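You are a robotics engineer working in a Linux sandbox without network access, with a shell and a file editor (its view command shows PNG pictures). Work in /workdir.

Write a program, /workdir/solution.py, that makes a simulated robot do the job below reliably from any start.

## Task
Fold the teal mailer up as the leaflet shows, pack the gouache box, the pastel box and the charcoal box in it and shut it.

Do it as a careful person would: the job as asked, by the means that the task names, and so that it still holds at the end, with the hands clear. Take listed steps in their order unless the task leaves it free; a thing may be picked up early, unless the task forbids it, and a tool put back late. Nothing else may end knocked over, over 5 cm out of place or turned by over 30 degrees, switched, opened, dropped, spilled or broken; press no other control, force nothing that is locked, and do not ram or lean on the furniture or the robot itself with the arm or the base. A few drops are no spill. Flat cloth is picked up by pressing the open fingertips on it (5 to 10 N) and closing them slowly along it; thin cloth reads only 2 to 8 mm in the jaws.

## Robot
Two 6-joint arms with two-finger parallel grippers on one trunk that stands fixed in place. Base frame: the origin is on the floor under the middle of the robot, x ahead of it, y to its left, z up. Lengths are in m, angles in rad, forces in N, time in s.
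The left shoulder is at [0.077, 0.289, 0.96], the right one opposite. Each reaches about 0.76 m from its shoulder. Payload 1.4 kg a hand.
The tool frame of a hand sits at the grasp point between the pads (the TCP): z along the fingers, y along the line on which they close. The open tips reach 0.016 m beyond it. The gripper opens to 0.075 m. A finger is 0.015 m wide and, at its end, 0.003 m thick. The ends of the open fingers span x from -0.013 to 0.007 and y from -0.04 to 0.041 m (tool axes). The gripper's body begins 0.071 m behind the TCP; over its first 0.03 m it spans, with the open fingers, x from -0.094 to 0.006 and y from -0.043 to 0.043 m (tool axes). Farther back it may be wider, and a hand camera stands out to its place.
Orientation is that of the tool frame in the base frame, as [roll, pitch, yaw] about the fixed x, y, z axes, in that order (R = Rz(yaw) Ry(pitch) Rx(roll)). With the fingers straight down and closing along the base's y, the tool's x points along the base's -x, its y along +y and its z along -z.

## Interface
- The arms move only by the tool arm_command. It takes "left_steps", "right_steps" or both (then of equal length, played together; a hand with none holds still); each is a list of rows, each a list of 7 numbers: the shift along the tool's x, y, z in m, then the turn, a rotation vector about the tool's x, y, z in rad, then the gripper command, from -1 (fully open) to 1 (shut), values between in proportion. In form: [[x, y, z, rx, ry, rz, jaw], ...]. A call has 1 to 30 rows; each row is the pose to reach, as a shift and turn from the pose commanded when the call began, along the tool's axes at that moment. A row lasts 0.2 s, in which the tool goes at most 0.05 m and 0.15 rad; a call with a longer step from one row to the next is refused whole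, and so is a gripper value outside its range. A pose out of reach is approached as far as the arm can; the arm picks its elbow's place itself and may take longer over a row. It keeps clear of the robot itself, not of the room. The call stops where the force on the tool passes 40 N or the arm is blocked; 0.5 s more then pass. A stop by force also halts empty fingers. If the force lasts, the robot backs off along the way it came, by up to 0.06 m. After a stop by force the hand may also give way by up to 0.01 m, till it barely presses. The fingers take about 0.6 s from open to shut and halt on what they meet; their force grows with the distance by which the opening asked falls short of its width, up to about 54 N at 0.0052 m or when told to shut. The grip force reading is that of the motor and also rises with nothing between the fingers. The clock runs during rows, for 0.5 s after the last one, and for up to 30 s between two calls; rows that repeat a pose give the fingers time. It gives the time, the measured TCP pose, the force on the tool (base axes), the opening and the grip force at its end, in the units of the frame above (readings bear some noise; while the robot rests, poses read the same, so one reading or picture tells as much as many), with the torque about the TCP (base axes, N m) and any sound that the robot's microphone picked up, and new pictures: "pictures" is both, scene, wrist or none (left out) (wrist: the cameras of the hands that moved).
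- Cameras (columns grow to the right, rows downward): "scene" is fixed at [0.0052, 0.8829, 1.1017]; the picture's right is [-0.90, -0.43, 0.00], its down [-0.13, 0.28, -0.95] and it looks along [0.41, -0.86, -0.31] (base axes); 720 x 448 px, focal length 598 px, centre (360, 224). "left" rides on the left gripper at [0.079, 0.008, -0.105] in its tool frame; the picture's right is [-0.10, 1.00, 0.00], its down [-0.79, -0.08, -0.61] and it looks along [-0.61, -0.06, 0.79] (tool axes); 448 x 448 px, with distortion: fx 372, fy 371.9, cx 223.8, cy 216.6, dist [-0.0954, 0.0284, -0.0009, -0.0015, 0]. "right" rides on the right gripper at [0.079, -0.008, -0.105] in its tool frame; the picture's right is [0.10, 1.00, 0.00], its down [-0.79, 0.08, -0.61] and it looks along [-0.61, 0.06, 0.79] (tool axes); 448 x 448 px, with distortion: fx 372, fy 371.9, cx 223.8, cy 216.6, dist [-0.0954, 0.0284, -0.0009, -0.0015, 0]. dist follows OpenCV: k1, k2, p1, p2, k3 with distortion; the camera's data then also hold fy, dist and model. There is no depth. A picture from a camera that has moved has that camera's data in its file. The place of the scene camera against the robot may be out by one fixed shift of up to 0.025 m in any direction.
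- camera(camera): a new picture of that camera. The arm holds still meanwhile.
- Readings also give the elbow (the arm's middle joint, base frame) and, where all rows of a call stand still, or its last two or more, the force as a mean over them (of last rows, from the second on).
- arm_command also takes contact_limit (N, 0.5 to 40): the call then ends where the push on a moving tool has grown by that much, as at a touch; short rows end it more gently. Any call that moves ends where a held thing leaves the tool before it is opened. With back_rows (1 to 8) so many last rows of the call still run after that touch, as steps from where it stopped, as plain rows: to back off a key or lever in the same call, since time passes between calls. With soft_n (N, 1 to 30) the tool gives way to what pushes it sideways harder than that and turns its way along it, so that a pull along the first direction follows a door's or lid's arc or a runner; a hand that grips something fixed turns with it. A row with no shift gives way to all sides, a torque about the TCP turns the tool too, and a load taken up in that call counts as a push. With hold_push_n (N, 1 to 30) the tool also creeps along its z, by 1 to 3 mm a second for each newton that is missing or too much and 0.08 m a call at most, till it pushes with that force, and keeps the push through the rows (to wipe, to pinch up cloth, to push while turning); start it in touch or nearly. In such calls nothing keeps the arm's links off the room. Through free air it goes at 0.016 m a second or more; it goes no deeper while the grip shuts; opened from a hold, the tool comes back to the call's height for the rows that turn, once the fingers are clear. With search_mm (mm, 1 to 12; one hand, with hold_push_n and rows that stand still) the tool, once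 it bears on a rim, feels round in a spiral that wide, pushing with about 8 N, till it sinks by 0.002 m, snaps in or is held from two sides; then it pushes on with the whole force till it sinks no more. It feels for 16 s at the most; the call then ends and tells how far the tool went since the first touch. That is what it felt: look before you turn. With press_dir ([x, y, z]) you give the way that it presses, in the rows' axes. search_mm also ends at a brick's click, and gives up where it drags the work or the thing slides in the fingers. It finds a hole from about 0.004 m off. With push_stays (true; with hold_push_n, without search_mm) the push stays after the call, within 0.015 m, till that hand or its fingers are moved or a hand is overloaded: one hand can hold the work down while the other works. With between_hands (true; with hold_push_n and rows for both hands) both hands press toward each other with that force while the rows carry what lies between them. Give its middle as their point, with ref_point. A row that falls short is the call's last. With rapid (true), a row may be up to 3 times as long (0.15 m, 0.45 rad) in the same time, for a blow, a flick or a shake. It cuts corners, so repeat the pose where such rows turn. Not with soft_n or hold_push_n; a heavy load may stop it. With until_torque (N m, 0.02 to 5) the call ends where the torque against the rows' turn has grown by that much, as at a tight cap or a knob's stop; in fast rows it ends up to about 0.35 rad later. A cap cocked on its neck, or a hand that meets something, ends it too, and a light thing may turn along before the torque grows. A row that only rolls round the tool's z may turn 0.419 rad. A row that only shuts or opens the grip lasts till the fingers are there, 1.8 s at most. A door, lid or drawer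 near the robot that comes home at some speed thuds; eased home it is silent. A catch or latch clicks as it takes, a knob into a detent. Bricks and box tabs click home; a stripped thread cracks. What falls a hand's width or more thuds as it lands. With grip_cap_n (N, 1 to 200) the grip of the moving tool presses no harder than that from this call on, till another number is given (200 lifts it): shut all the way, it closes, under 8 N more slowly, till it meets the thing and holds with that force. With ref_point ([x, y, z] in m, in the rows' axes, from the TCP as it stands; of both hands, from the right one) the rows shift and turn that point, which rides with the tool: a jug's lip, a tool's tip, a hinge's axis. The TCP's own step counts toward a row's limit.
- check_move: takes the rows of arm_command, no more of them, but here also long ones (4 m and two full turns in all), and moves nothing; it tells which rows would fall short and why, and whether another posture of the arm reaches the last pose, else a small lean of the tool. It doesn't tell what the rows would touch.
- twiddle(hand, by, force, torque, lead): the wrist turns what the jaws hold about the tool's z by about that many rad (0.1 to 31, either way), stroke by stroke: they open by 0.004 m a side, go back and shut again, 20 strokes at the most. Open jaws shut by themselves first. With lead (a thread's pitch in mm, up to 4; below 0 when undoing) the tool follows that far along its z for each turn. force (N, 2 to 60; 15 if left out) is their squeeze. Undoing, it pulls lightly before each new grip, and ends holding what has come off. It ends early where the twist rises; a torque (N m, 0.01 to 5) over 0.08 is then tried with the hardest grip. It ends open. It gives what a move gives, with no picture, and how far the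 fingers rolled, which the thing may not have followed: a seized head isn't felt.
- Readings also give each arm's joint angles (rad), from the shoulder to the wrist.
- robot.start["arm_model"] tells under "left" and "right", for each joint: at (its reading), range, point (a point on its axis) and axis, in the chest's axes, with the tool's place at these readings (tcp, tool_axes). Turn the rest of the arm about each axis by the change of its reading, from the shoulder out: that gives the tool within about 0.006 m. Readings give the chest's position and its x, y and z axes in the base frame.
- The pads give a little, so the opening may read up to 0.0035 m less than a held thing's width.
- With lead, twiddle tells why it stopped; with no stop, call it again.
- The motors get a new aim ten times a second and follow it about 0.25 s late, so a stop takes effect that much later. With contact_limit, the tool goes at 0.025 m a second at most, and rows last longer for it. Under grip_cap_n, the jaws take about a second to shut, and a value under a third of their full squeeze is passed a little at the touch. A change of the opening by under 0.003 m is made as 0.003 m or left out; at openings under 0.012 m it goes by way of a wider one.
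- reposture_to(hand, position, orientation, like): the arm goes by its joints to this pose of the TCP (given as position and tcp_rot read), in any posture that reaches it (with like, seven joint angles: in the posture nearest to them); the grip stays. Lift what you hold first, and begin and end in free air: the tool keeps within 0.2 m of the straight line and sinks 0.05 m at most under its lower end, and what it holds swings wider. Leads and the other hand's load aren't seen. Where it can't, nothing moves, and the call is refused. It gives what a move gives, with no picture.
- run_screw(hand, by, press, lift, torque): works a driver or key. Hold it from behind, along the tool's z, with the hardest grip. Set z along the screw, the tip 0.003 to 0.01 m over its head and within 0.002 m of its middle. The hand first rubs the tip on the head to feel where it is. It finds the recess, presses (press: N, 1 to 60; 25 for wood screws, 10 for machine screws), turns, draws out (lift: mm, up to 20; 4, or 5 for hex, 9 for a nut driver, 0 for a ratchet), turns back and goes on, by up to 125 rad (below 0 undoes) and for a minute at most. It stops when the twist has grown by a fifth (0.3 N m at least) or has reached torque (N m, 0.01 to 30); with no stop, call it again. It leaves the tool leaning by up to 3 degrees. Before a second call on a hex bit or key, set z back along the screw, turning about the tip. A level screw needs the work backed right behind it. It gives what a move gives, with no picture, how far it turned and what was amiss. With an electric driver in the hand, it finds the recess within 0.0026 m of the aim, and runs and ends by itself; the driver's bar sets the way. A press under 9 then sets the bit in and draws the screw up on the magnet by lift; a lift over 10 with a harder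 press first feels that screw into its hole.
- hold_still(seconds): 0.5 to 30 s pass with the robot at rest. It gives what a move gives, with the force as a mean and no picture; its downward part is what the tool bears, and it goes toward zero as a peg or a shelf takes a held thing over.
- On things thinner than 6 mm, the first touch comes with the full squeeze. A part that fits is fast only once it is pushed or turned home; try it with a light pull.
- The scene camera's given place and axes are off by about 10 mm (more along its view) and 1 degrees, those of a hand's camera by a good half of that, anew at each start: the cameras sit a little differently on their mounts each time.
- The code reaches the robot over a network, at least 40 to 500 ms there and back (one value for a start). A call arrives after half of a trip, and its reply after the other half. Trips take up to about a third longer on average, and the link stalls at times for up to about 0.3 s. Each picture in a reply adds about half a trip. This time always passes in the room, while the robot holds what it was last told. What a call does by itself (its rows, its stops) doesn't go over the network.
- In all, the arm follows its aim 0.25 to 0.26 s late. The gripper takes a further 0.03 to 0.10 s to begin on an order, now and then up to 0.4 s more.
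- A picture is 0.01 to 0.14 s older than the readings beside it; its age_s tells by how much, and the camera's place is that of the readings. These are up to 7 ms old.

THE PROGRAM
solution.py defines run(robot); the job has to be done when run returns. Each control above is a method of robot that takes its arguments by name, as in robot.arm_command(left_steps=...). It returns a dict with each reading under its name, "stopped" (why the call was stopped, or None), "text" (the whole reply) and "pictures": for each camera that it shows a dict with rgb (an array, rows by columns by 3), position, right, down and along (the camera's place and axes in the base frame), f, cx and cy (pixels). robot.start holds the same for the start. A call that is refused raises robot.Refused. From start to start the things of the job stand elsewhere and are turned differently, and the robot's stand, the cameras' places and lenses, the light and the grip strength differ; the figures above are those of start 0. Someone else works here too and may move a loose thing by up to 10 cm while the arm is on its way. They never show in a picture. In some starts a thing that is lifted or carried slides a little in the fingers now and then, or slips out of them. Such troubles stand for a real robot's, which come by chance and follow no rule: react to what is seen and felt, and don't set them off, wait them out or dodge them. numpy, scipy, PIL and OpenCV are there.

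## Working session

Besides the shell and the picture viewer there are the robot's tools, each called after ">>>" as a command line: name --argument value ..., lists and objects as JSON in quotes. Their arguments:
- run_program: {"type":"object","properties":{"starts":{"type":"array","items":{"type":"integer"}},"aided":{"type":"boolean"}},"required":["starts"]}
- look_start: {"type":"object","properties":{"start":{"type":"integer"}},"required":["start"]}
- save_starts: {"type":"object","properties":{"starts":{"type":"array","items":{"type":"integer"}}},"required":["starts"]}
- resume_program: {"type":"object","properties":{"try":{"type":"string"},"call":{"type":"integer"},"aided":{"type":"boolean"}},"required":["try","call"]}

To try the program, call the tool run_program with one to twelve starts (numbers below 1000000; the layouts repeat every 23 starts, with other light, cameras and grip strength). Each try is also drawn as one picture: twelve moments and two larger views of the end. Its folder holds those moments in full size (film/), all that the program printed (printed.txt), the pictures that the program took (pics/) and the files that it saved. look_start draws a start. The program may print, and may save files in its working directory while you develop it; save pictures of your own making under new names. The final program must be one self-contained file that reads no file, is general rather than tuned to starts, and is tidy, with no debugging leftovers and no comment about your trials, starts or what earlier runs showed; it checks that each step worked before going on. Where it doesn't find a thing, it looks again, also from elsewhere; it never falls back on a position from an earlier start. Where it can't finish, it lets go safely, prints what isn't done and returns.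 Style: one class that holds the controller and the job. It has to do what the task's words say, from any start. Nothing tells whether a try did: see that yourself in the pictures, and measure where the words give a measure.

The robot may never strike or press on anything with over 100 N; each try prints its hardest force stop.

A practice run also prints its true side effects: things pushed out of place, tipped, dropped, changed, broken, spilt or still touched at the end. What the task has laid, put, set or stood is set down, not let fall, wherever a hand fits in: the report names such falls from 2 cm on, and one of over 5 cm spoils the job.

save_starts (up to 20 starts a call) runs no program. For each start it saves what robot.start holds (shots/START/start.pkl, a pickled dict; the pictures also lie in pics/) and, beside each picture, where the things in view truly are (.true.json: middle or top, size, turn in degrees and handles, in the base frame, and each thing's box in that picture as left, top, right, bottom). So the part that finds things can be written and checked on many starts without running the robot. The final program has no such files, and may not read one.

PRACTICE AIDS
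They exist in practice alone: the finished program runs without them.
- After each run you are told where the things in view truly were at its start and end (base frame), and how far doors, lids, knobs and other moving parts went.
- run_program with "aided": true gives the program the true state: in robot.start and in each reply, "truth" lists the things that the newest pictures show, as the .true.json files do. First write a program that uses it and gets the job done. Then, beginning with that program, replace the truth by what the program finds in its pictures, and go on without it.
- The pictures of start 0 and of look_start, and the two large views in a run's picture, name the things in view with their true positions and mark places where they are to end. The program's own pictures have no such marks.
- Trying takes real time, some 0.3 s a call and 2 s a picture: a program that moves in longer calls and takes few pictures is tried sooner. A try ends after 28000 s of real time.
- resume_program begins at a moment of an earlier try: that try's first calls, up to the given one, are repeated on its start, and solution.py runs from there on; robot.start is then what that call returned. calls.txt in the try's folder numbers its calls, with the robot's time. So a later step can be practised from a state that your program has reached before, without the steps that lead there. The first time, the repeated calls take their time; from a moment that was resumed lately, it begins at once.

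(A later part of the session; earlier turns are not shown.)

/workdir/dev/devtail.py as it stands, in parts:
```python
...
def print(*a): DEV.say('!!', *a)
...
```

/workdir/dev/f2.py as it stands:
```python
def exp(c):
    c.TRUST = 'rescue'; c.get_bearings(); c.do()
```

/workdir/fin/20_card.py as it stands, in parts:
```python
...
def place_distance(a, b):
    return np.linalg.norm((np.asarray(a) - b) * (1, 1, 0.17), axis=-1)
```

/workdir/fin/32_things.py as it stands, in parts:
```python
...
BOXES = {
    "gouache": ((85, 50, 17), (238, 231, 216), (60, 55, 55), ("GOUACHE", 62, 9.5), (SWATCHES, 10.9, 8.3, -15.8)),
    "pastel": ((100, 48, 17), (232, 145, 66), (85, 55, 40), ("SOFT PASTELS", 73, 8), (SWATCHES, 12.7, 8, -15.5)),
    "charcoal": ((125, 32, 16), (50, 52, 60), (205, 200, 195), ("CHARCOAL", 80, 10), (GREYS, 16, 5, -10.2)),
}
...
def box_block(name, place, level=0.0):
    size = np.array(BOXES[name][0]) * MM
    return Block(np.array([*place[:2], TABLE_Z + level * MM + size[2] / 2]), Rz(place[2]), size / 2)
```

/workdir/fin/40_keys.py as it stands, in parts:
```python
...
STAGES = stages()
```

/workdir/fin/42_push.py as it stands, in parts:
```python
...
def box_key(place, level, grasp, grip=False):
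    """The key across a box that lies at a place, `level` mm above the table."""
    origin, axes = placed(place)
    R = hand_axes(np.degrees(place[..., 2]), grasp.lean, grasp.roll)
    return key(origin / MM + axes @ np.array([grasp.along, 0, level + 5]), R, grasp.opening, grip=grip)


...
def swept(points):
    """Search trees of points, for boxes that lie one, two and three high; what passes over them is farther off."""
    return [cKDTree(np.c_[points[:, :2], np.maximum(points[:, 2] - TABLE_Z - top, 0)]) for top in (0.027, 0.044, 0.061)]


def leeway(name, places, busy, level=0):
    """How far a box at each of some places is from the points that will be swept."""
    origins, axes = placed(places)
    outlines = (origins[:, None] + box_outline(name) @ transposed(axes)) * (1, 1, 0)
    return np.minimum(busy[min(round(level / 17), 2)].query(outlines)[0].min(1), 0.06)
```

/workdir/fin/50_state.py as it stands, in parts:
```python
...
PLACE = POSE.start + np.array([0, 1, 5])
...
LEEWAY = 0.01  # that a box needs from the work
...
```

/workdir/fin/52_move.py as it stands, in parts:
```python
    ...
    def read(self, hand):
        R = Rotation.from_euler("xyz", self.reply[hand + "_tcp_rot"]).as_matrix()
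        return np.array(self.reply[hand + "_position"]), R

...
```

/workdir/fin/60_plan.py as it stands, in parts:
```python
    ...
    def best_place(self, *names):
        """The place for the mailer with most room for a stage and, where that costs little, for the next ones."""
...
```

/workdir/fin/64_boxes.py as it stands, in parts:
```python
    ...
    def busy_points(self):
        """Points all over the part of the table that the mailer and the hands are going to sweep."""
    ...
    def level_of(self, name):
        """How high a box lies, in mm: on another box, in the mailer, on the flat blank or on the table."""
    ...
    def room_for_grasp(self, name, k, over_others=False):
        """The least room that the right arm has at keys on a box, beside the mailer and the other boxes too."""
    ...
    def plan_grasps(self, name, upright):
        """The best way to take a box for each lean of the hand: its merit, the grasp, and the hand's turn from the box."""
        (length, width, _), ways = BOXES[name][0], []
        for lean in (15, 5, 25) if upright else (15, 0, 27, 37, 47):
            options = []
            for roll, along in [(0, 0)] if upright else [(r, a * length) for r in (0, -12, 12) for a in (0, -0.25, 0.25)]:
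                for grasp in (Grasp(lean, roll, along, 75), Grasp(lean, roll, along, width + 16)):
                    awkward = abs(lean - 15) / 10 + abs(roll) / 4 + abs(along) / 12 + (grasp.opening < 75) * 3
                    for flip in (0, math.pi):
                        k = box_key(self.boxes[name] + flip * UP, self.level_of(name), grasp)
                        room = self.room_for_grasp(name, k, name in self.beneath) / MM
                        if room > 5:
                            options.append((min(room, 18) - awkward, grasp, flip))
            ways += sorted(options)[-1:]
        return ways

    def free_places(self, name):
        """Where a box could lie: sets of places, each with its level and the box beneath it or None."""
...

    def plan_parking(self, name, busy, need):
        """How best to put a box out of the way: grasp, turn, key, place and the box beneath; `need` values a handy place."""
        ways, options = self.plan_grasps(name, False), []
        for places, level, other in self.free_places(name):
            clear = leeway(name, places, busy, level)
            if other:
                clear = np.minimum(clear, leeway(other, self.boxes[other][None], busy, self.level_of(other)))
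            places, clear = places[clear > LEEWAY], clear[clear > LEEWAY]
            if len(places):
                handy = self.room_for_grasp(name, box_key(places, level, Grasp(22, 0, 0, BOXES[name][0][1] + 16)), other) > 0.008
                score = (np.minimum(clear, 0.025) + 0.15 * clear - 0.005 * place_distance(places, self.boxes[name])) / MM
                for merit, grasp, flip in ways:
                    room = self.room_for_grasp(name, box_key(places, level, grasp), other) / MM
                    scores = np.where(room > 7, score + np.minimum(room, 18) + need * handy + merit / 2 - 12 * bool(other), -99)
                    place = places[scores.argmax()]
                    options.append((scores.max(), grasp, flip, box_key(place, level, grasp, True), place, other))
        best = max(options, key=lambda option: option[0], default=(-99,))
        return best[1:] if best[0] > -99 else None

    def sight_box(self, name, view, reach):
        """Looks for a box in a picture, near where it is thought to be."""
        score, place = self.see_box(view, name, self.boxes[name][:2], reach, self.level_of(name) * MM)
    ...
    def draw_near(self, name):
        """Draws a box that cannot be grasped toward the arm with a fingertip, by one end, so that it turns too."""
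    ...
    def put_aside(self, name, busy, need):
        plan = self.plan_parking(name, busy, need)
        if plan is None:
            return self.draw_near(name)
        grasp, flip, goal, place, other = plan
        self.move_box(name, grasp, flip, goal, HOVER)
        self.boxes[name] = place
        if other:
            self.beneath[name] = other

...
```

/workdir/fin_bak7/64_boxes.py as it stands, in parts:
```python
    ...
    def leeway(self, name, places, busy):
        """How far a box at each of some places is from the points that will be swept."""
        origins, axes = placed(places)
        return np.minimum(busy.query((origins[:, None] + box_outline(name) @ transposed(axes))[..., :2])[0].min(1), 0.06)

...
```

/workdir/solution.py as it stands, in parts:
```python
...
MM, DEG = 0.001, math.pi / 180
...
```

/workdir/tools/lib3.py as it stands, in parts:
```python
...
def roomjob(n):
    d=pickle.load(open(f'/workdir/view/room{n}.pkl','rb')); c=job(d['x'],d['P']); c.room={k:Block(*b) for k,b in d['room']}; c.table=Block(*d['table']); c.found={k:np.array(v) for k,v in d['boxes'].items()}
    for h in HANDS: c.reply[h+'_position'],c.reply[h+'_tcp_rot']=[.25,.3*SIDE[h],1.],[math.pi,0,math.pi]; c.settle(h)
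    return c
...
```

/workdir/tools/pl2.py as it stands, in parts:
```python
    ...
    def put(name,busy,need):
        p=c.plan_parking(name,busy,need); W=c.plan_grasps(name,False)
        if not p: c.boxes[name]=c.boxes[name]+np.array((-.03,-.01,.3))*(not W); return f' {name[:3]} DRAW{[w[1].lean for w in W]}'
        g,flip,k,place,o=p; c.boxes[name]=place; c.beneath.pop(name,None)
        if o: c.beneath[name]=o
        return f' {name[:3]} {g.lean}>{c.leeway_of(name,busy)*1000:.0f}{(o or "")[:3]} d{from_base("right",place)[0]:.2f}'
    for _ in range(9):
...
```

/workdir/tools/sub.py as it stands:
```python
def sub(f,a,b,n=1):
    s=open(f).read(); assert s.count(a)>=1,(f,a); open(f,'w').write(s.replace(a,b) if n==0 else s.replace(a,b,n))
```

```bash
cd /workdir && cat > /tmp/e1.py <<'EOF'
exec(open('tools/sub.py').read())
sub('fin/64_boxes.py', '''                score = (np.minimum(clear, 0.025) + 0.15 * clear - 0.005 * place_distance(places, self.boxes[name])) / MM
''', '''                score = (np.minimum(clear, 0.025) + 0.15 * clear - 0.005 * place_distance(places, self.boxes[name])) / MM
                score += 25 * (leeway("charcoal", places, busy, 34) > LEEWAY)  # where the others can go on top
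''')
sub('fin/64_boxes.py', '''        plan = self.plan_parking(name, busy, need)
        if plan is None:
            return self.draw_near(name)
        grasp, flip''', '''        ways = self.plan_grasps(name, False)
        if not ways:
            return self.draw_near(name)
        grasp, flip''')
sub('fin/64_boxes.py', '''grasp, flip, goal, place, other = plan
''', '''grasp, flip, goal, place, other = self.plan_parking(name, ways, busy, need)
''')
sub('fin/64_boxes.py', '''    def plan_parking(self, name, busy, need):''', '''    def plan_parking(self, name, ways, busy, need):''')
sub('fin/64_boxes.py', '''        ways, options = self.plan_grasps(name, False), []
''', '''        options = []
''')
sub('fin/64_boxes.py', '''        best = max(options, key=lambda option: option[0], default=(-99,))
        return best[1:] if best[0] > -99 else None
''', '''        best = max(options, key=lambda option: option[0], default=(-99,))
        if best[0] <= -99:
            raise RuntimeError(f"there is no place for the {name} box")
        return best[1:]
''')
sub('tools/pl2.py', '''        p=c.plan_parking(name,busy,need); W=c.plan_grasps(name,False)
        if not p: c.boxes[name]=c.boxes[name]+np.array((-.03,-.01,.3))*(not W); return f' {name[:3]} DRAW{[w[1].lean for w in W]}'
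''', '''        W=c.plan_grasps(name,False)
        if not W: c.boxes[name]=c.boxes[name]+np.array((-.03,-.01,.3)); return f' {name[:3]} DRAW'
        try: p=c.plan_parking(name,W,busy,need)
        except RuntimeError: return f' {name[:3]} NOPLACE'
''')
EOF
python3 /tmp/e1.py && (python3 tools/pl2.py 5 10 > /tmp/a.txt & python3 tools/pl2.py 15 21; wait; cat /tmp/a.txt)
```

```text
15  gou 47>52 d0.61 cha NOPLACE pas 27>29 d0.53 cha 27>14pas d0.53 | gou 37>60 d0.55 P cha 27>60 d0.49 P P 26s
21  gou 37>24 d0.62 cha NOPLACE pas 47>11 d0.49 cha NOPLACE cha NOPLACE cha NOPLACE | gou 37>60 d0.55 P pas 47>60 d0.46 P cha DRAW cha DRAW cha DRAW cha 47>60 d0.36 P 36s
5  gou DRAW cha 47>38 d0.68 gou 47>35cha d0.68 | gou 47>60 d0.55 P pas 27>60 d0.49 P cha 47>60 d0.56 P 24s
10  gou DRAW cha 47>35 d0.59 pas 47>30cha d0.59 gou 47>29 d0.52 | gou 47>60 d0.49 P pas 27>60 d0.47 P cha 27>60 d0.56 P 27s
```

```bash
cd /workdir && cat > /tmp/e2.py <<'EOF'
import sys; sys.path.insert(0,'tools'); from top2 import *
c=roomjob(21); c.boxes=dict(c.found)
c.places={name: c.best_place(*list(STAGES)[n:n + (3 if 0 < n < 8 else 1)]) for n, name in enumerate(STAGES)}
B=c.busy_points(); busy=swept(B)
print({k:(v/(1,1,DEG)).round(2) for k,v in c.boxes.items()}, c.x[PLACE]/(1,1,DEG))
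print({k:(v/(1,1,DEG)).round(2) for k,v in c.places.items()})
for name in BOXES:
    for places,level,other in c.free_places(name)[:1]:
        for lv in (0,17,34):
            cl=leeway(name,places,busy,lv); ok=cl>LEEWAY
            print(name,lv,len(places),ok.sum(), [(w[1].lean,int((c.room_for_grasp(name,box_key(places[ok],0,w[1]))>.007).sum())) for w in c.plan_grasps(name,False)] if ok.any() else '')
keep=dict(c.boxes); c.boxes={k:box_block(k,p) for k,p in c.boxes.items()}; im=top(c,[c.x[PLACE]],B[B[:,2]<.775][::2])
cv2.imwrite('view/a.png',cv2.resize(im,None,fx=1.6,fy=1.6))
EOF
python3 /tmp/e2.py
```

```text
{'gouache': array([  0.57,  -0.04, -87.36]), 'pastel': array([  0.44,  -0.16, -40.36]), 'charcoal': array([  0.46,  -0.07, -43.36])} [  0.321   0.177 -33.361]
{'walls': array([ 0.38, -0.05,  4.82]), 'right ears': array([  0.41,   0.04, -85.86]), 'left ears': array([  0.45,   0.04, -71.21]), 'right side': array([  0.37,  -0.05, -94.49]), 'left side': array([  0.43,   0.  , -75.73]), 'packing': array([  0.4 ,   0.05, -81.09]), 'left wing': array([  0.4 ,   0.04, -83.07]), 'right wing': array([   0.39,    0.04, -102.26]), 'tuck': array([  0.43,   0.06, -89.51]), 'shutting': array([   0.41,    0.02, -103.14])}
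gouache 0 2634 967 [(15, 14), (0, 0), (27, 12), (37, 23), (47, 42)]
gouache 17 2634 965 [(15, 14), (0, 0), (27, 12), (37, 22), (47, 41)]
gouache 34 2634 963 [(15, 14), (0, 0), (27, 12), (37, 21), (47, 40)]
pastel 0 2598 809 [(15, 0), (0, 0), (27, 0), (37, 0), (47, 4)]
pastel 17 2598 806 [(15, 0), (0, 0), (27, 0), (37, 0), (47, 2)]
pastel 34 2598 805 [(15, 0), (0, 0), (27, 0), (37, 0), (47, 1)]
charcoal 0 2035 780 [(15, 0), (0, 0), (27, 0), (37, 0), (47, 0)]
charcoal 17 2035 780 [(15, 0), (0, 0), (27, 0), (37, 0), (47, 0)]
charcoal 34 2035 778 [(15, 0), (0, 0), (27, 0), (37, 0), (47, 0)]
```

View /workdir/view/a.png

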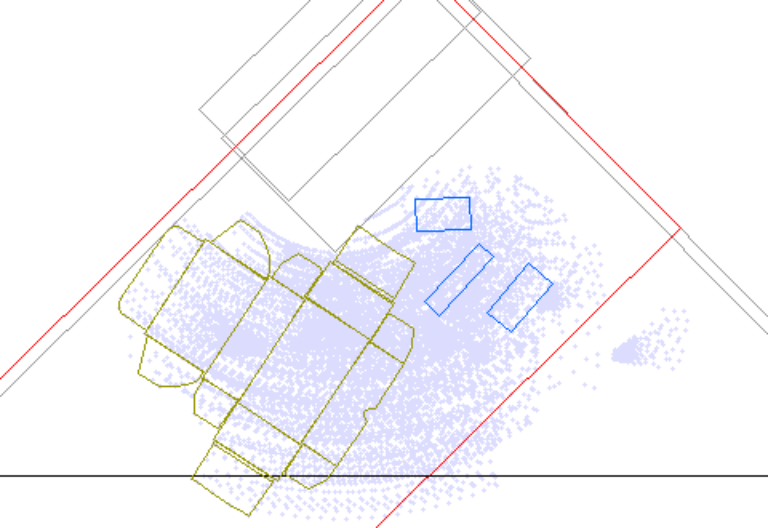

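```bash
cd /workdir && cat > /tmp/e1.py <<'EOF'
exec(open('tools/sub.py').read())
sub('fin/42_push.py', '''def leeway(name, places, busy, level=0):
    """How far a box at each of some places is from the points that will be swept."""''', '''def leeway(name, places, busy, level=0, measure=np.min):
    """How far a box at each of some places is from the points that will be swept."""''')
sub('fin/42_push.py', '''np.minimum(busy[min(round(level / 17), 2)].query(outlines)[0].min(1), 0.06)''',
 '''measure(np.minimum(busy[min(round(level / 17), 2)].query(outlines)[0], 0.06), 1)''')
sub('fin/64_boxes.py', '''        options = []
        for places, level, other in self.free_places(name):
            clear = leeway(name, places, busy, level)
            if other:
                clear = np.minimum(clear, leeway(other, self.boxes[other][None], busy, self.level_of(other)))
''', '''        options, measure = [], np.mean if self.handled.count(name) > 3 and need < 20 else np.min
        for places, level, other in self.free_places(name):
            clear = leeway(name, places, busy, level, measure)
            if other:
                clear = np.minimum(clear, leeway(other, self.boxes[other][None], busy, self.level_of(other), measure))
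''')
EOF
python3 /tmp/e1.py && python3 tools/pl2.py 21 && ./mk2 dev/f2.py && cp -r fin fin_bak8
```

```text
21  gou 37>24 d0.62 cha NOPLACE pas 47>11 d0.49 cha NOPLACE cha NOPLACE cha 47>2 d0.53 | gou 37>60 d0.44 P pas 47>60 d0.46 P P 27s
```

>>> run_program --starts '[2,9,15,17,20,5]' --aided true

```text
start 2: the program ran to its end; ended at 1468 s after 1247 calls; force stops 0; side effects: gift box left back ear is still touched; picture: runs/067_start2/film.png
truly, at the start (base frame, m): teal mailer middle [0.304, 0.169, 0.741], turned -104.0 degrees; gouache box middle [0.481, -0.074, 0.748], turned 156.0 degrees; teal mailer inside top [0.308, 0.168, 0.743], turned -104.0 degrees; pastel box middle [0.271, -0.153, 0.748], turned -83.0 degrees; charcoal box middle [0.423, -0.208, 0.748], turned 47.0 degrees; teal mailer right outer wall middle [0.274, 0.041, 0.741], turned to -0.0 degrees (shut 90.0, open 0.0); teal mailer back wall middle [0.395, 0.147, 0.741], turned to -0.0 degrees (shut 90.0, open 0.0); teal mailer right back ear middle [0.365, 0.03, 0.741], turned to 0.0 degrees (shut 90.0, open 0.0); teal mailer right inner wall middle [0.256, -0.03, 0.741], turned to 0.0 degrees (shut 90.0, open 0.0); teal mailer front wall middle [0.215, 0.191, 0.741], turned to 0.0 degrees (shut 90.0, open 0.0); teal mailer right wall top middle [0.265, 0.005, 0.741], turned to 0.0 degrees (shut 90.0, open 0.0); teal mailer right front ear middle [0.187, 0.072, 0.741], turned to -0.0 degrees (shut 90.0, open 0.0); teal mailer lid middle [0.483, 0.126, 0.741], turned to -0.0 degrees (shut 90.0, open 0.0); teal mailer right lid wing middle [0.457, 0.017, 0.741], turned to 0.0 degrees (shut 90.0, open 0.0); teal mailer left outer wall middle [0.335, 0.297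, 0.741], turned to -0.0 degrees (shut 90.0, open 0.0); teal mailer left back ear middle [0.421, 0.266, 0.741], turned to 0.0 degrees (shut 90.0, open 0.0)
truly, at the end (base frame, m): teal mailer middle [0.463, 0.005, 0.748], turned -94.0 degrees; gouache box middle [0.276, -0.283, 0.748], turned 117.0 degrees; teal mailer inside top [0.467, 0.005, 0.749], turned -94.0 degrees; pastel box middle [0.271, -0.153, 0.748], turned -83.0 degrees; charcoal box middle [0.444, -0.357, 0.748], turned 11.0 degrees; teal mailer left back ear middle [0.502, 0.106, 0.773], turned to 74.4 degrees (shut 90.0, open 0.0); teal mailer left front ear middle [0.436, 0.105, 0.774], turned to 86.5 degrees (shut 90.0, open 0.0); teal mailer left outer wall middle [0.472, 0.136, 0.741], turned to 3.7 degrees (shut 90.0, open 0.0); teal mailer left wall top middle [0.474, 0.173, 0.742], turned to 0.6 degrees (shut 90.0, open 0.0); teal mailer left lid wing middle [0.542, 0.119, 0.863], turned to 1.3 degrees (shut 90.0, open 0.0); teal mailer left inner wall middle [0.476, 0.209, 0.742], turned to 0.6 degrees (shut 90.0, open 0.0); teal mailer back wall middle [0.521, 0.003, 0.781], turned to 91.5 degrees (shut 90.0, open 0.0); teal mailer right inner wall middle [0.456, -0.103, 0.83], turned to 78.3 degrees (shut 90.0, open 0.0); teal mailer right wall top middle [0.454, -0.132, 0.813], turned to 20.7 degrees (shut 90.0, open 0.0); teal mailer front wall middle [0.403, 0.011, 0.781], turned to 88.5 degrees (shut 90.0, open 0.0); teal mailer lid middle [0.535, 0.008, 0.87], turned to -16.3 degrees (shut 90.0, open 0.0)
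truly, parts that move: teal mailer right outer wall turns from 90 (shut) to 0 (open) degrees: -0 at the start, -0.3 to 90.5 on the way, 51.6 at the end; teal mailer back wall turns from 90 (shut) to 0 (open) degrees: -0 at the start, -0.1 to 141 on the way, 91.5 at the end; teal mailer right back ear turns from 90 (shut) to 0 (open) degrees: 0 at the start, -10.3 to 150.1 on the way, 88 at the end; teal mailer right inner wall turns from 90 (shut) to 0 (open) degrees: 0 at the start, -17.9 to 132.9 on the way, 78.3 at the end; teal mailer front wall turns from 90 (shut) to 0 (open) degrees: 0 at the start, 0 to 148.2 on the way, 88.5 at the end; teal mailer right wall top turns from 90 (shut) to 0 (open) degrees: 0 at the start, -11.8 to 60.4 on the way, 20.7 at the end; teal mailer right front ear turns from 90 (shut) to 0 (open) degrees: -0 at the start, -27.8 to 154.9 on the way, 91.9 at the end; teal mailer lid turns from 90 (shut) to 0 (open) degrees: -0 at the start, -34.8 to 18.6 on the way, -16.3 at the end

start 9: the program ran to its end; ended at 1216 s after 1125 calls; force stops 0; side effects: none; picture: runs/067_start9/film.png
truly, at the start (base frame, m): teal mailer middle [0.356, 0.16, 0.742], turned -84.0 degrees; gouache box middle [0.43, -0.187, 0.748], turned -92.0 degrees; teal mailer inside top [0.36, 0.16, 0.743], turned -84.0 degrees; pastel box middle [0.299, -0.192, 0.748], turned 59.0 degrees; charcoal box middle [0.424, -0.336, 0.748], turned 176.0 degrees; teal mailer right front ear middle [0.278, 0.03, 0.742], turned to -0.0 degrees (shut 90.0, open 0.0); teal mailer right inner wall middle [0.378, -0.044, 0.742], turned to -0.0 degrees (shut 90.0, open 0.0); teal mailer front wall middle [0.265, 0.15, 0.742], turned to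 -0.0 degrees (shut 90.0, open 0.0); teal mailer right outer wall middle [0.37, 0.029, 0.742], turned to 0.0 degrees (shut 90.0, open 0.0); teal mailer right wall top middle [0.374, -0.008, 0.742], turned to -0.0 degrees (shut 90.0, open 0.0); teal mailer right back ear middle [0.46, 0.049, 0.742], turned to -0.0 degrees (shut 90.0, open 0.0); teal mailer left front ear middle [0.253, 0.271, 0.742], turned to -0.0 degrees (shut 90.0, open 0.0); teal mailer back wall middle [0.448, 0.169, 0.742], turned to 0.0 degrees (shut 90.0, open 0.0); teal mailer left outer wall middle [0.343, 0.291, 0.742], turned to 0.0 degrees (shut 90.0, open 0.0); leaflet middle [0.684, -0.189, 0.873], turned -91.0 degrees; teal mailer left wall top middle [0.339, 0.328, 0.742], turned to -0.0 degrees (shut 90.0, open 0.0)
truly, at the end (base frame, m): teal mailer middle [0.411, 0.023, 0.741], turned -102.0 degrees; gouache box middle [0.408, 0.024, 0.751], turned -102.0 degrees; pastel box middle [0.412, 0.028, 0.768], turned 78.0 degrees; charcoal box middle [0.412, 0.035, 0.785], turned -102.0 degrees; teal mailer left wall top middle [0.43, 0.116, 0.808], turned to 93.0 degrees (shut 90.0, open 0.0); teal mailer right wall top middle [0.391, -0.07, 0.808], turned to 92.2 degrees (shut 90.0, open 0.0); teal mailer left outer wall middle [0.43, 0.12, 0.775], turned to 89.6 degrees (shut 90.0, open 0.0); teal mailer left inner wall middle [0.429, 0.113, 0.775], turned to 86.4 degrees (shut 90.0, open 0.0); teal mailer right front ear middle [0.359, -0.063, 0.774], turned to 89.5 degrees (shut 90.0, open 0.0); teal mailer right outer wall middle [0.391, -0.073, 0.775], turned to 89.6 degrees (shut 90.0, open 0.0); teal mailer right inner wall middle [0.392, -0.066, 0.775], turned to 87.2 degrees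 (shut 90.0, open 0.0); teal mailer right lid wing middle [0.395, -0.06, 0.781], turned to 94.1 degrees (shut 90.0, open 0.0); teal mailer right back ear middle [0.423, -0.076, 0.773], turned to 89.5 degrees (shut 90.0, open 0.0); teal mailer front wall middle [0.352, 0.035, 0.775], turned to 89.4 degrees (shut 90.0, open 0.0); teal mailer tuck flap middle [0.356, 0.035, 0.774], turned to 88.1 degrees (shut 90.0, open 0.0); green segment middle [0.379, 0.529, 0.752], turned 94.0 degrees
truly, parts that move: teal mailer right front ear turns from 90 (shut) to 0 (open) degrees: -0 at the start, -27.1 to 154 on the way, 89.5 at the end; teal mailer right inner wall turns from 90 (shut) to 0 (open) degrees: -0 at the start, -0.1 to 111.4 on the way, 87.2 at the end; teal mailer front wall turns from 90 (shut) to 0 (open) degrees: -0 at the start, -0 to 147.6 on the way, 89.4 at the end; teal mailer right outer wall turns from 90 (shut) to 0 (open) degrees: 0 at the start, 0 to 90.4 on the way, 89.6 at the end; teal mailer right wall top turns from 90 (shut) to 0 (open) degrees: -0 at the start, -0.1 to 98.8 on the way, 92.2 at the end; teal mailer right back ear turns from 90 (shut) to 0 (open) degrees: -0 at the start, -13.7 to 142.4 on the way, 89.5 at the end; teal mailer left front ear turns from 90 (shut) to 0 (open) degrees: -0 at the start, -27.1 to 153 on the way, 89.5 at the end; teal mailer back wall turns from 90 (shut) to 0 (open) degrees: 0 at the start, -0.1 to 142.6 on the way, 90.8 at the end

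start 15: the program ran to its end; ended at 1470 s after 1209 calls; force stops 1, the hardest at 40 N; side effects: gift box left back ear is still touched; picture: runs/067_start15/film.png
truly, at the start (base frame, m): teal mailer middle [0.327, 0.127, 0.741], turned -24.0 degrees; gouache box middle [0.72, -0.096, 0.748], turned 29.0 degrees; teal mailer inside top [0.328, 0.13, 0.743], turned -24.0 degrees; pastel box middle [0.565, -0.22, 0.748], turned -52.0 degrees; charcoal box middle [0.579, -0.085, 0.748], turned 129.0 degrees; teal mailer front wall middle [0.29, 0.042, 0.741], turned to 0.0 degrees (shut 90.0, open 0.0); teal mailer back wall middle [0.364, 0.212, 0.741], turned to -0.0 degrees (shut 90.0, open 0.0); teal mailer left outer wall middle [0.206, 0.18, 0.741], turned to -0.0 degrees (shut 90.0, open 0.0); teal mailer right outer wall middle [0.448, 0.074, 0.741], turned to -0.0 degrees (shut 90.0, open 0.0); teal mailer left front ear middle [0.179, 0.092, 0.741], turned to -0.0 degrees (shut 90.0, open 0.0); teal mailer right front ear middle [0.401, -0.005, 0.741], turned to -0.0 degrees (shut 90.0, open 0.0); teal mailer left back ear middle [0.252, 0.259, 0.741], turned to 0.0 degrees (shut 90.0, open 0.0); teal mailer right back ear middle [0.474, 0.162, 0.741], turned to 0.0 degrees (shut 90.0, open 0.0); teal mailer left wall top middle [0.172, 0.195, 0.741], turned to 0.0 degrees (shut 90.0, open 0.0); teal mailer right wall top middle [0.481, 0.059, 0.741], turned to 0.0 degrees (shut 90.0, open 0.0); teal mailer lid middle [0.4, 0.295, 0.741], turned to -0.0 degrees (shut 90.0, open 0.0)
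truly, at the end (base frame, m): teal mailer middle [0.463, -0.017, 0.744], turned -91.0 degrees; gouache box middle [0.67, -0.217, 0.748], turned 28.0 degrees; teal mailer inside top [0.467, -0.017, 0.745], turned -91.0 degrees; teal mailer left back ear middle [0.497, 0.085, 0.773], turned to 73.6 degrees (shut 90.0, open 0.0); teal mailer left front ear middle [0.431, 0.082, 0.774], turned to 83.8 degrees (shut 90.0, open 0.0); teal mailer left outer wall middle [0.465, 0.115, 0.741], turned to 1.3 degrees (shut 90.0, open 0.0); teal mailer left wall top middle [0.466, 0.151, 0.741], turned to 0.1 degrees (shut 90.0, open 0.0); teal mailer left lid wing middle [0.533, 0.096, 0.865], turned to 0.0 degrees (shut 90.0, open 0.0); teal mailer left inner wall middle [0.466, 0.188, 0.742], turned to -0.0 degrees (shut 90.0, open 0.0); teal mailer right lid wing middle [0.529, -0.128, 0.87], turned to 0.3 degrees (shut 90.0, open 0.0); teal mailer back wall middle [0.52, -0.018, 0.777], turned to 92.1 degrees (shut 90.0, open 0.0); teal mailer right inner wall middle [0.46, -0.164, 0.807], turned to 70.1 degrees (shut 90.0, open 0.0); teal mailer front wall middle [0.403, -0.016, 0.777], turned to 89.0 degrees (shut 90.0, open 0.0); teal mailer lid middle [0.531, -0.016, 0.867], turned to -14.1 degrees (shut 90.0, open 0.0); teal mailer right wall top middle [0.46, -0.179, 0.776], turned to 26.5 degrees (shut 90.0, open 0.0); teal mailer right front ear middle [0.428, -0.113, 0.778], turned to 86.5 degrees (shut 90.0, open 0.0)
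truly, parts that move: teal mailer front wall turns from 90 (shut) to 0 (open) degrees: 0 at the start, 0 to 148.1 on the way, 89 at the end; teal mailer back wall turns from 90 (shut) to 0 (open) degrees: -0 at the start, -0.6 to 140.3 on the way, 92.1 at the end; teal mailer left outer wall turns from 90 (shut) to 0 (open) degrees: -0 at the start, -0.1 to 17.5 on the way, 1.3 at the end; teal mailer right outer wall turns from 90 (shut) to 0 (open) degrees: -0 at the start, -0 to 90.4 on the way, 23.1 at the end; teal mailer left front ear turns from 90 (shut) to 0 (open) degrees: -0 at the start, -27.8 to 147 on the way, 83.8 at the end; teal mailer right front ear turns from 90 (shut) to 0 (open) degrees: -0 at the start, -27.8 to 161.2 on the way, 86.5 at the end; teal mailer left back ear turns from 90 (shut) to 0 (open) degrees: 0 at the start, -8.7 to 147.4 on the way, 73.6 at the end; teal mailer right back ear turns from 90 (shut) to 0 (open) degrees: 0 at the start, -8.7 to 142.6 on the way, 87.3 at the end

start 17: the program ran to its end; ended at 966 s after 840 calls; force stops 0; side effects: none; picture: runs/067_start17/film.png
truly, at the start (base frame, m): teal mailer middle [0.431, -0.035, 0.742], turned -56.0 degrees; gouache box middle [0.548, -0.27, 0.751], turned 109.0 degrees; teal mailer inside top [0.434, -0.032, 0.743], turned -56.0 degrees; pastel box middle [0.363, -0.328, 0.748], turned 59.0 degrees; charcoal box middle [0.461, -0.34, 0.748], turned -101.0 degrees; teal mailer left front ear middle [0.287, 0.015, 0.741], turned to 0.0 degrees (shut 90.0, open 0.0); teal mailer left outer wall middle [0.357, 0.075, 0.742], turned to -0.0 degrees (shut 90.0, open 0.0); teal mailer left wall top middle [0.337, 0.106, 0.742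], turned to -0.0 degrees (shut 90.0, open 0.0); teal mailer left inner wall middle [0.316, 0.136, 0.742], turned to -0.0 degrees (shut 90.0, open 0.0); teal mailer front wall middle [0.354, -0.086, 0.741], turned to 0.0 degrees (shut 90.0, open 0.0); teal mailer left back ear middle [0.439, 0.117, 0.742], turned to 0.0 degrees (shut 90.0, open 0.0); teal mailer right front ear middle [0.423, -0.186, 0.741], turned to -0.0 degrees (shut 90.0, open 0.0); teal mailer back wall middle [0.508, 0.017, 0.742], turned to -0.0 degrees (shut 90.0, open 0.0); teal mailer right inner wall middle [0.545, -0.205, 0.741], turned to -0.0 degrees (shut 90.0, open 0.0); teal mailer right wall top middle [0.525, -0.175, 0.742], turned to -0.0 degrees (shut 90.0, open 0.0); teal mailer right outer wall middle [0.504, -0.144, 0.742], turned to 0.0 degrees (shut 90.0, open 0.0)
truly, at the end (base frame, m): teal mailer middle [0.422, 0.042, 0.741], turned -102.0 degrees; gouache box middle [0.531, -0.375, 0.748], turned -102.0 degrees; teal mailer inside top [0.426, 0.041, 0.743], turned -102.0 degrees; pastel box middle [0.367, -0.435, 0.748], turned 19.0 degrees; charcoal box middle [0.461, -0.34, 0.748], turned -101.0 degrees; teal mailer tuck flap middle [0.585, 0.009, 0.923], turned to 10.5 degrees (shut 90.0, open 0.0); teal mailer right lid wing middle [0.518, -0.092, 0.849], turned to 0.1 degrees (shut 90.0, open 0.0); teal mailer lid middle [0.541, 0.018, 0.849], turned to -8.9 degrees (shut 90.0, open 0.0); teal mailer right back ear middle [0.451, -0.062, 0.782], turned to 86.5 degrees (shut 90.0, open 0.0); teal mailer back wall middle [0.494, 0.027, 0.772], turned to 63.9 degrees (shut 90.0, open 0.0); teal mailer right front ear middle [0.37, -0.045, 0.774], turned to 88.2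 degrees (shut 90.0, open 0.0); teal mailer left lid wing middle [0.564, 0.127, 0.849], turned to -1.3 degrees (shut 90.0, open 0.0); teal mailer right outer wall middle [0.395, -0.087, 0.742], turned to 0.0 degrees (shut 90.0, open 0.0); teal mailer front wall middle [0.363, 0.054, 0.775], turned to 89.2 degrees (shut 90.0, open 0.0); teal mailer right wall top middle [0.388, -0.123, 0.742], turned to -0.0 degrees (shut 90.0, open 0.0); teal mailer left back ear middle [0.493, 0.135, 0.781], turned to 67.9 degrees (shut 90.0, open 0.0)
truly, parts that move: teal mailer left front ear turns from 90 (shut) to 0 (open) degrees: 0 at the start, -28.1 to 155.2 on the way, 90 at the end; teal mailer left outer wall turns from 90 (shut) to 0 (open) degrees: -0 at the start, -0.2 to 0.6 on the way, 0.1 at the end; teal mailer left wall top turns from 90 (shut) to 0 (open) degrees: -0 at the start, -0.2 to -0 on the way, -0.1 at the end; teal mailer left inner wall turns from 90 (shut) to 0 (open) degrees: -0 at the start, -0.1 to -0 on the way, -0.1 at the end; teal mailer front wall turns from 90 (shut) to 0 (open) degrees: 0 at the start, -0.1 to 148.5 on the way, 89.2 at the end; teal mailer left back ear turns from 90 (shut) to 0 (open) degrees: 0 at the start, -8.4 to 147.3 on the way, 67.9 at the end; teal mailer right front ear turns from 90 (shut) to 0 (open) degrees: -0 at the start, -28.1 to 152.1 on the way, 88.2 at the end; teal mailer back wall turns from 90 (shut) to 0 (open) degrees: -0 at the start, -0.1 to 140.1 on the way, 63.9 at the end

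start 20: the program ran to its end; ended at 1231 s after 1240 calls; force stops 1, the hardest at 40 N; side effects: gift box left back ear is still touched; picture: runs/067_start20/film.png
truly, at the start (base frame, m): teal mailer middle [0.344, 0.182, 0.741], turned -86.0 degrees; gouache box middle [0.486, -0.192, 0.748], turned 172.0 degrees; teal mailer inside top [0.348, 0.183, 0.743], turned -86.0 degrees; pastel box middle [0.305, -0.193, 0.748], turned -2.0 degrees; charcoal box middle [0.395, -0.244, 0.748], turned -97.0 degrees; teal mailer right outer wall middle [0.354, 0.051, 0.741], turned to -0.0 degrees (shut 90.0, open 0.0); teal mailer right front ear middle [0.262, 0.055, 0.741], turned to -0.0 degrees (shut 90.0, open 0.0); teal mailer front wall middle [0.252, 0.176, 0.741], turned to -0.0 degrees (shut 90.0, open 0.0); teal mailer right inner wall middle [0.359, -0.022, 0.741], turned to 0.0 degrees (shut 90.0, open 0.0); teal mailer right wall top middle [0.356, 0.014, 0.741], turned to 0.0 degrees (shut 90.0, open 0.0); teal mailer right back ear middle [0.444, 0.068, 0.741], turned to 0.0 degrees (shut 90.0, open 0.0); teal mailer back wall middle [0.436, 0.189, 0.741], turned to -0.0 degrees (shut 90.0, open 0.0); teal mailer left front ear middle [0.244, 0.297, 0.741], turned to -0.0 degrees (shut 90.0, open 0.0); teal mailer left outer wall middle [0.335, 0.314, 0.741], turned to -0.0 degrees (shut 90.0, open 0.0); teal mailer right lid wing middle [0.535, 0.084, 0.741], turned to 0.0 degrees (shut 90.0, open 0.0); teal mailer left back ear middle [0.426, 0.31, 0.741], turned to 0.0 degrees (shut 90.0, open 0.0)
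truly, at the end (base frame, m): teal mailer middle [0.469, 0.05, 0.746], turned -71.0 degrees; gouache box middle [0.507, -0.315, 0.748], turned 89.0 degrees; teal mailer inside top [0.472, 0.051, 0.747], turned -71.0 degrees; pastel box middle [0.267, -0.199, 0.748], turned -61.0 degrees; charcoal box middle [0.278, -0.315, 0.748], turned -50.0 degrees; teal mailer left back ear middle [0.466, 0.162, 0.773], turned to 66.4 degrees (shut 90.0, open 0.0); teal mailer left outer wall middle [0.425, 0.174, 0.741], turned to 2.6 degrees (shut 90.0, open 0.0); teal mailer left front ear middle [0.405, 0.131, 0.774], turned to 85.7 degrees (shut 90.0, open 0.0); teal mailer left wall top middle [0.413, 0.209, 0.742], turned to 1.0 degrees (shut 90.0, open 0.0); teal mailer left lid wing middle [0.508, 0.187, 0.86], turned to 0.8 degrees (shut 90.0, open 0.0); teal mailer left inner wall middle [0.401, 0.243, 0.743], turned to 0.7 degrees (shut 90.0, open 0.0); teal mailer back wall middle [0.523, 0.07, 0.78], turned to 91.5 degrees (shut 90.0, open 0.0); teal mailer right inner wall middle [0.505, -0.057, 0.831], turned to 72.6 degrees (shut 90.0, open 0.0); teal mailer front wall middle [0.412, 0.031, 0.779], turned to 89.0 degrees (shut 90.0, open 0.0); teal mailer lid middle [0.544, 0.082, 0.865], turned to -27.2 degrees (shut 90.0, open 0.0); teal mailer right wall top middle [0.514, -0.081, 0.808], turned to 17.2 degrees (shut 90.0, open 0.0)
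truly, parts that move: teal mailer right outer wall turns from 90 (shut) to 0 (open) degrees: -0 at the start, -0 to 90.9 on the way, 52 at the end; teal mailer right front ear turns from 90 (shut) to 0 (open) degrees: -0 at the start, -28 to 153 on the way, 87.8 at the end; teal mailer front wall turns from 90 (shut) to 0 (open) degrees: -0 at the start, -0.1 to 148.4 on the way, 89 at the end; teal mailer right inner wall turns from 90 (shut) to 0 (open) degrees: 0 at the start, -0.5 to 138 on the way, 72.6 at the end; teal mailer right wall top turns from 90 (shut) to 0 (open) degrees: 0 at the start, -10.1 to 66.2 on the way, 17.2 at the end; teal mailer right back ear turns from 90 (shut) to 0 (open) degrees: 0 at the start, -18.5 to 152.7 on the way, 88.5 at the end; teal mailer back wall turns from 90 (shut) to 0 (open) degrees: -0 at the start, -0.1 to 144.5 on the way, 91.5 at the end; teal mailer left front ear turns from 90 (shut) to 0 (open) degrees: -0 at the start, -28 to 149.7 on the way, 85.7 at the end

start 5: the program ran to its end; ended at 1675 s after 1515 calls; force stops 3, the hardest at 40 N; side effects: none; picture: runs/067_start5/film.png
truly, at the start (base frame, m): teal mailer middle [0.29, 0.204, 0.742], turned -60.0 degrees; gouache box middle [0.594, 0.059, 0.748], turned 150.0 degrees; teal mailer inside top [0.294, 0.206, 0.743], turned -60.0 degrees; pastel box middle [0.639, -0.252, 0.748], turned -135.0 degrees; charcoal box middle [0.624, -0.135, 0.748], turned 69.0 degrees; teal mailer back wall middle [0.37, 0.25, 0.742], turned to 0.0 degrees (shut 90.0, open 0.0); teal mailer right back ear middle [0.43, 0.144, 0.742], turned to -0.0 degrees (shut 90.0, open 0.0); teal mailer right outer wall middle [0.356,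 0.09, 0.742], turned to 0.0 degrees (shut 90.0, open 0.0); teal mailer front wall middle [0.21, 0.158, 0.742], turned to -0.0 degrees (shut 90.0, open 0.0); teal mailer left back ear middle [0.309, 0.355, 0.742], turned to -0.0 degrees (shut 90.0, open 0.0); teal mailer lid middle [0.449, 0.296, 0.742], turned to -0.0 degrees (shut 90.0, open 0.0); teal mailer left outer wall middle [0.224, 0.319, 0.742], turned to 0.0 degrees (shut 90.0, open 0.0); teal mailer right wall top middle [0.374, 0.058, 0.742], turned to -0.0 degrees (shut 90.0, open 0.0); teal mailer right front ear middle [0.272, 0.054, 0.742], turned to -0.0 degrees (shut 90.0, open 0.0); teal mailer right lid wing middle [0.505, 0.199, 0.742], turned to -0.0 degrees (shut 90.0, open 0.0); teal mailer left wall top middle [0.206, 0.35, 0.742], turned to -0.0 degrees (shut 90.0, open 0.0)
truly, at the end (base frame, m): teal mailer middle [0.426, 0.036, 0.741], turned -109.0 degrees; gouache box middle [0.427, 0.038, 0.751], turned -109.0 degrees; pastel box middle [0.426, 0.033, 0.768], turned -109.0 degrees; charcoal box middle [0.427, 0.037, 0.785], turned 71.0 degrees; teal mailer left wall top middle [0.457, 0.126, 0.808], turned to 93.2 degrees (shut 90.0, open 0.0); teal mailer right wall top middle [0.395, -0.054, 0.809], turned to 88.4 degrees (shut 90.0, open 0.0); teal mailer left outer wall middle [0.458, 0.129, 0.775], turned to 89.6 degrees (shut 90.0, open 0.0); teal mailer left inner wall middle [0.455, 0.122, 0.775], turned to 86.1 degrees (shut 90.0, open 0.0); teal mailer front wall middle [0.37, 0.055, 0.775], turned to 89.3 degrees (shut 90.0, open 0.0); teal mailer tuck flap middle [0.372, 0.054, 0.774], turned to 88.2 degrees (shut 90.0, open 0.0); orange triangle middle [0.109, 0.506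, 0.752], turned 45.0 degrees; teal mailer right outer wall middle [0.394, -0.057, 0.775], turned to 89.6 degrees (shut 90.0, open 0.0); teal mailer right front ear middle [0.363, -0.043, 0.774], turned to 89.5 degrees (shut 90.0, open 0.0); teal mailer right inner wall middle [0.396, -0.05, 0.776], turned to 91.0 degrees (shut 90.0, open 0.0); teal mailer right lid wing middle [0.399, -0.046, 0.781], turned to 92.3 degrees (shut 90.0, open 0.0); teal mailer right back ear middle [0.425, -0.064, 0.773], turned to 89.5 degrees (shut 90.0, open 0.0)
truly, parts that move: teal mailer back wall turns from 90 (shut) to 0 (open) degrees: 0 at the start, -0.7 to 143.2 on the way, 90.9 at the end; teal mailer right back ear turns from 90 (shut) to 0 (open) degrees: -0 at the start, -14.9 to 140.3 on the way, 89.5 at the end; teal mailer right outer wall turns from 90 (shut) to 0 (open) degrees: 0 at the start, 0 to 90.4 on the way, 89.6 at the end; teal mailer front wall turns from 90 (shut) to 0 (open) degrees: -0 at the start, -0 to 147.2 on the way, 89.3 at the end; teal mailer left back ear turns from 90 (shut) to 0 (open) degrees: -0 at the start, -14.9 to 146.2 on the way, 89.5 at the end; teal mailer lid turns from 90 (shut) to 0 (open) degrees: -0 at the start, -33.3 to 91.4 on the way, 91.4 at the end; teal mailer left outer wall turns from 90 (shut) to 0 (open) degrees: 0 at the start, -0.1 to 90.4 on the way, 89.6 at the end; teal mailer right wall top turns from 90 (shut) to 0 (open) degrees: -0 at the start, -0.1 to 99.2 on the way, 88.4 at the end
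```

```bash
cd /workdir; for s in 2 15; do echo "== $s"; sed -n '/fold_ears left/,$p' runs/067_start$s/log.txt | cut -c1-170 | head -42; done
```

```text
== 2
  fold_ears left
  take_hold left front wall
   glance #99 n132 m0.30 c0.94
   look 16 l2 m0.57 c0.94 @442,38,-107 err -2,-1,-1 lfe=87 lbe=83 ro=6(2) rt=-4(-7) ri=-8(-11)
#438
  take_hold left front wall
  take_hold right back ear
  lean_lid 
   look 17 r2 m0.44 c0.90 @444,39,-107 err -2,1,-1 B=92 L=-17 lbe=90(84) ro=6?(2)
#458
  fold_side right
   stop 478 row 2 (right hand): the held thing left the tool
   look 18 r2 m0.44 c0.91 @446,43,-108 err -1,-1,-1 F=86(90) lbe=91(84) ro=52? rt=33(50) ri=72(56) rfe=84?(90)
#495
  fold_side right
   stop 512 row 3 (right hand): the held thing left the tool
   look 19 r2 m0.56 c0.92 @449,43,-107 err -0,-2,-0 F=89 lbe=91(84) rt=30?(47) ri=78(62) rfe=86(90)
#524
  fold_side right
   stop 529 row 1 (left hand): the arm was blocked
   stop 532 row 3 (right hand): the held thing left the tool
   JUMP teal mailer 547 [-13. -30.  25.]
   JUMP teal mailer 549 [  1.   3. -21.]
   look 20 r4 m0.24 c0.88 @445,29,-106 err 3,10,0 tilt3 lbe=87(84) ro=48(44) rt=15(19) ri=75(59) BAD
#558
  fold_side right
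   stop 564 row 1 (left hand): the arm was blocked
   stop 565 row 3 (left hand): the arm was blocked
   JUMP teal mailer 581 [-14. -29.  24.]
   stop 582 row 1 (left hand): the arm was blocked
   JUMP teal mailer 584 [ 12.   8. -18.]
   look 21 r4 m0.36 c0.87 @448,17,-101 err -2,3,1 tilt2 lbe=82(87) ro=68?(53) ri=78 rfe=92?
#592
  fold_side right
   stop 597 row 2 (left hand): the arm was blocked
   JUMP teal mailer 613 [-11. -25.  26.]
   look 22 r5 m0.21 c0.86 @448,11,-100 err -1,1,0 tilt3 lbe=80(87) ro=52(57) rt=16(26) ri=78(63)
#625
  fold_side right
   JUMP teal mailer 645 [-10. -19.  27.]
   look 23 r10 m0.20 c0.85 @452,7,-96 err -1,4,0 tilt4 F=89(94) lbe=76(86) rt=16(32) ri=78(58) rw=-1(7)
#667
== 15
  fold_ears left
  take_hold left front wall
   glance #69 n100 m0.40 c0.98
   look 13 l2 m0.53 c0.96 @424,54,-95 err -1,-1,-0 lfe=85 lbe=86
#369
  take_hold left front wall
  carry right 12
   look 14 l2 m0.51 c0.97 @429,-9,-109 err -2,-1,-0
  take_hold right back ear
  lean_lid 
   look 15 r2 m0.63 c0.92 @430,-8,-109 err -1,0,0 F=89 B=92 L=-16 lbe=90(86)
#397
  fold_side right
   stop 418 row 2 (right hand): the held thing left the tool
   look 16 r5 m0.37 c0.96 @430,-7,-108 err -2,-1,-1 lbe=90(86) ro=88(90) rt=68(40) ri=75(94) rfe=90 rbe=90?
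  press_side right
   look 17 r2 m0.43 c0.96 @430,-7,-108 err -2,-1,-1 lbe=90(86) ro=51 rt=57 ri=57(54)
#450
  fold_side right
   JUMP teal mailer 470 [-18. -38.  22.]
   look 18 r5 m0.27 c0.91 @429,-20,-107 err 4,7,0 tilt2 lo=3(1) lbe=86 rt=11(31) ri=70(46) rfe=94(90) BAD
#483
  fold_side right
   stop 488 row 1 (left hand): the arm was blocked
   JUMP teal mailer 504 [-14. -26.  29.]
   JUMP teal mailer 506 [  2.   2. -21.]
   look 19 r5 m0.29 c0.90 @423,-36,-106 err 1,-2,-0 tilt4 ro=51(61) rt=11(20) ri=70(50) rfe=94(90)
#516
  fold_side right
   stop 521 row 1 (left hand): the arm was blocked
   JUMP teal mailer 537 [-10. -18.  28.]
   look 20 r10 m0.25 c0.89 @427,-41,-102 err 3,1,0 tilt5 lbe=81(86) rt=10(57) ri=70(22)
#559
  fold_side right
   JUMP teal mailer 579 [-12. -21.  30.]
   look 21 r9 m0.26 c0.92 @434,-25,-99 err 6,22,1 tilt5 B=92(87) lbe=78(86) ro=51(46) BAD
#599
  fold_side right
   JUMP teal mailer 619 [-13. -22.  29.]
   look 22 r15 m0.21 c0.88 @435,-51,-95 err -1,-3,0 tilt4 F=85 lo=4(-1) lfe=84(95) lbe=74(88) ro=40(47) rt=12(37) ri=59(36) rfe=95(78) rw=0(31) BAD
#654
  fold_side right
```

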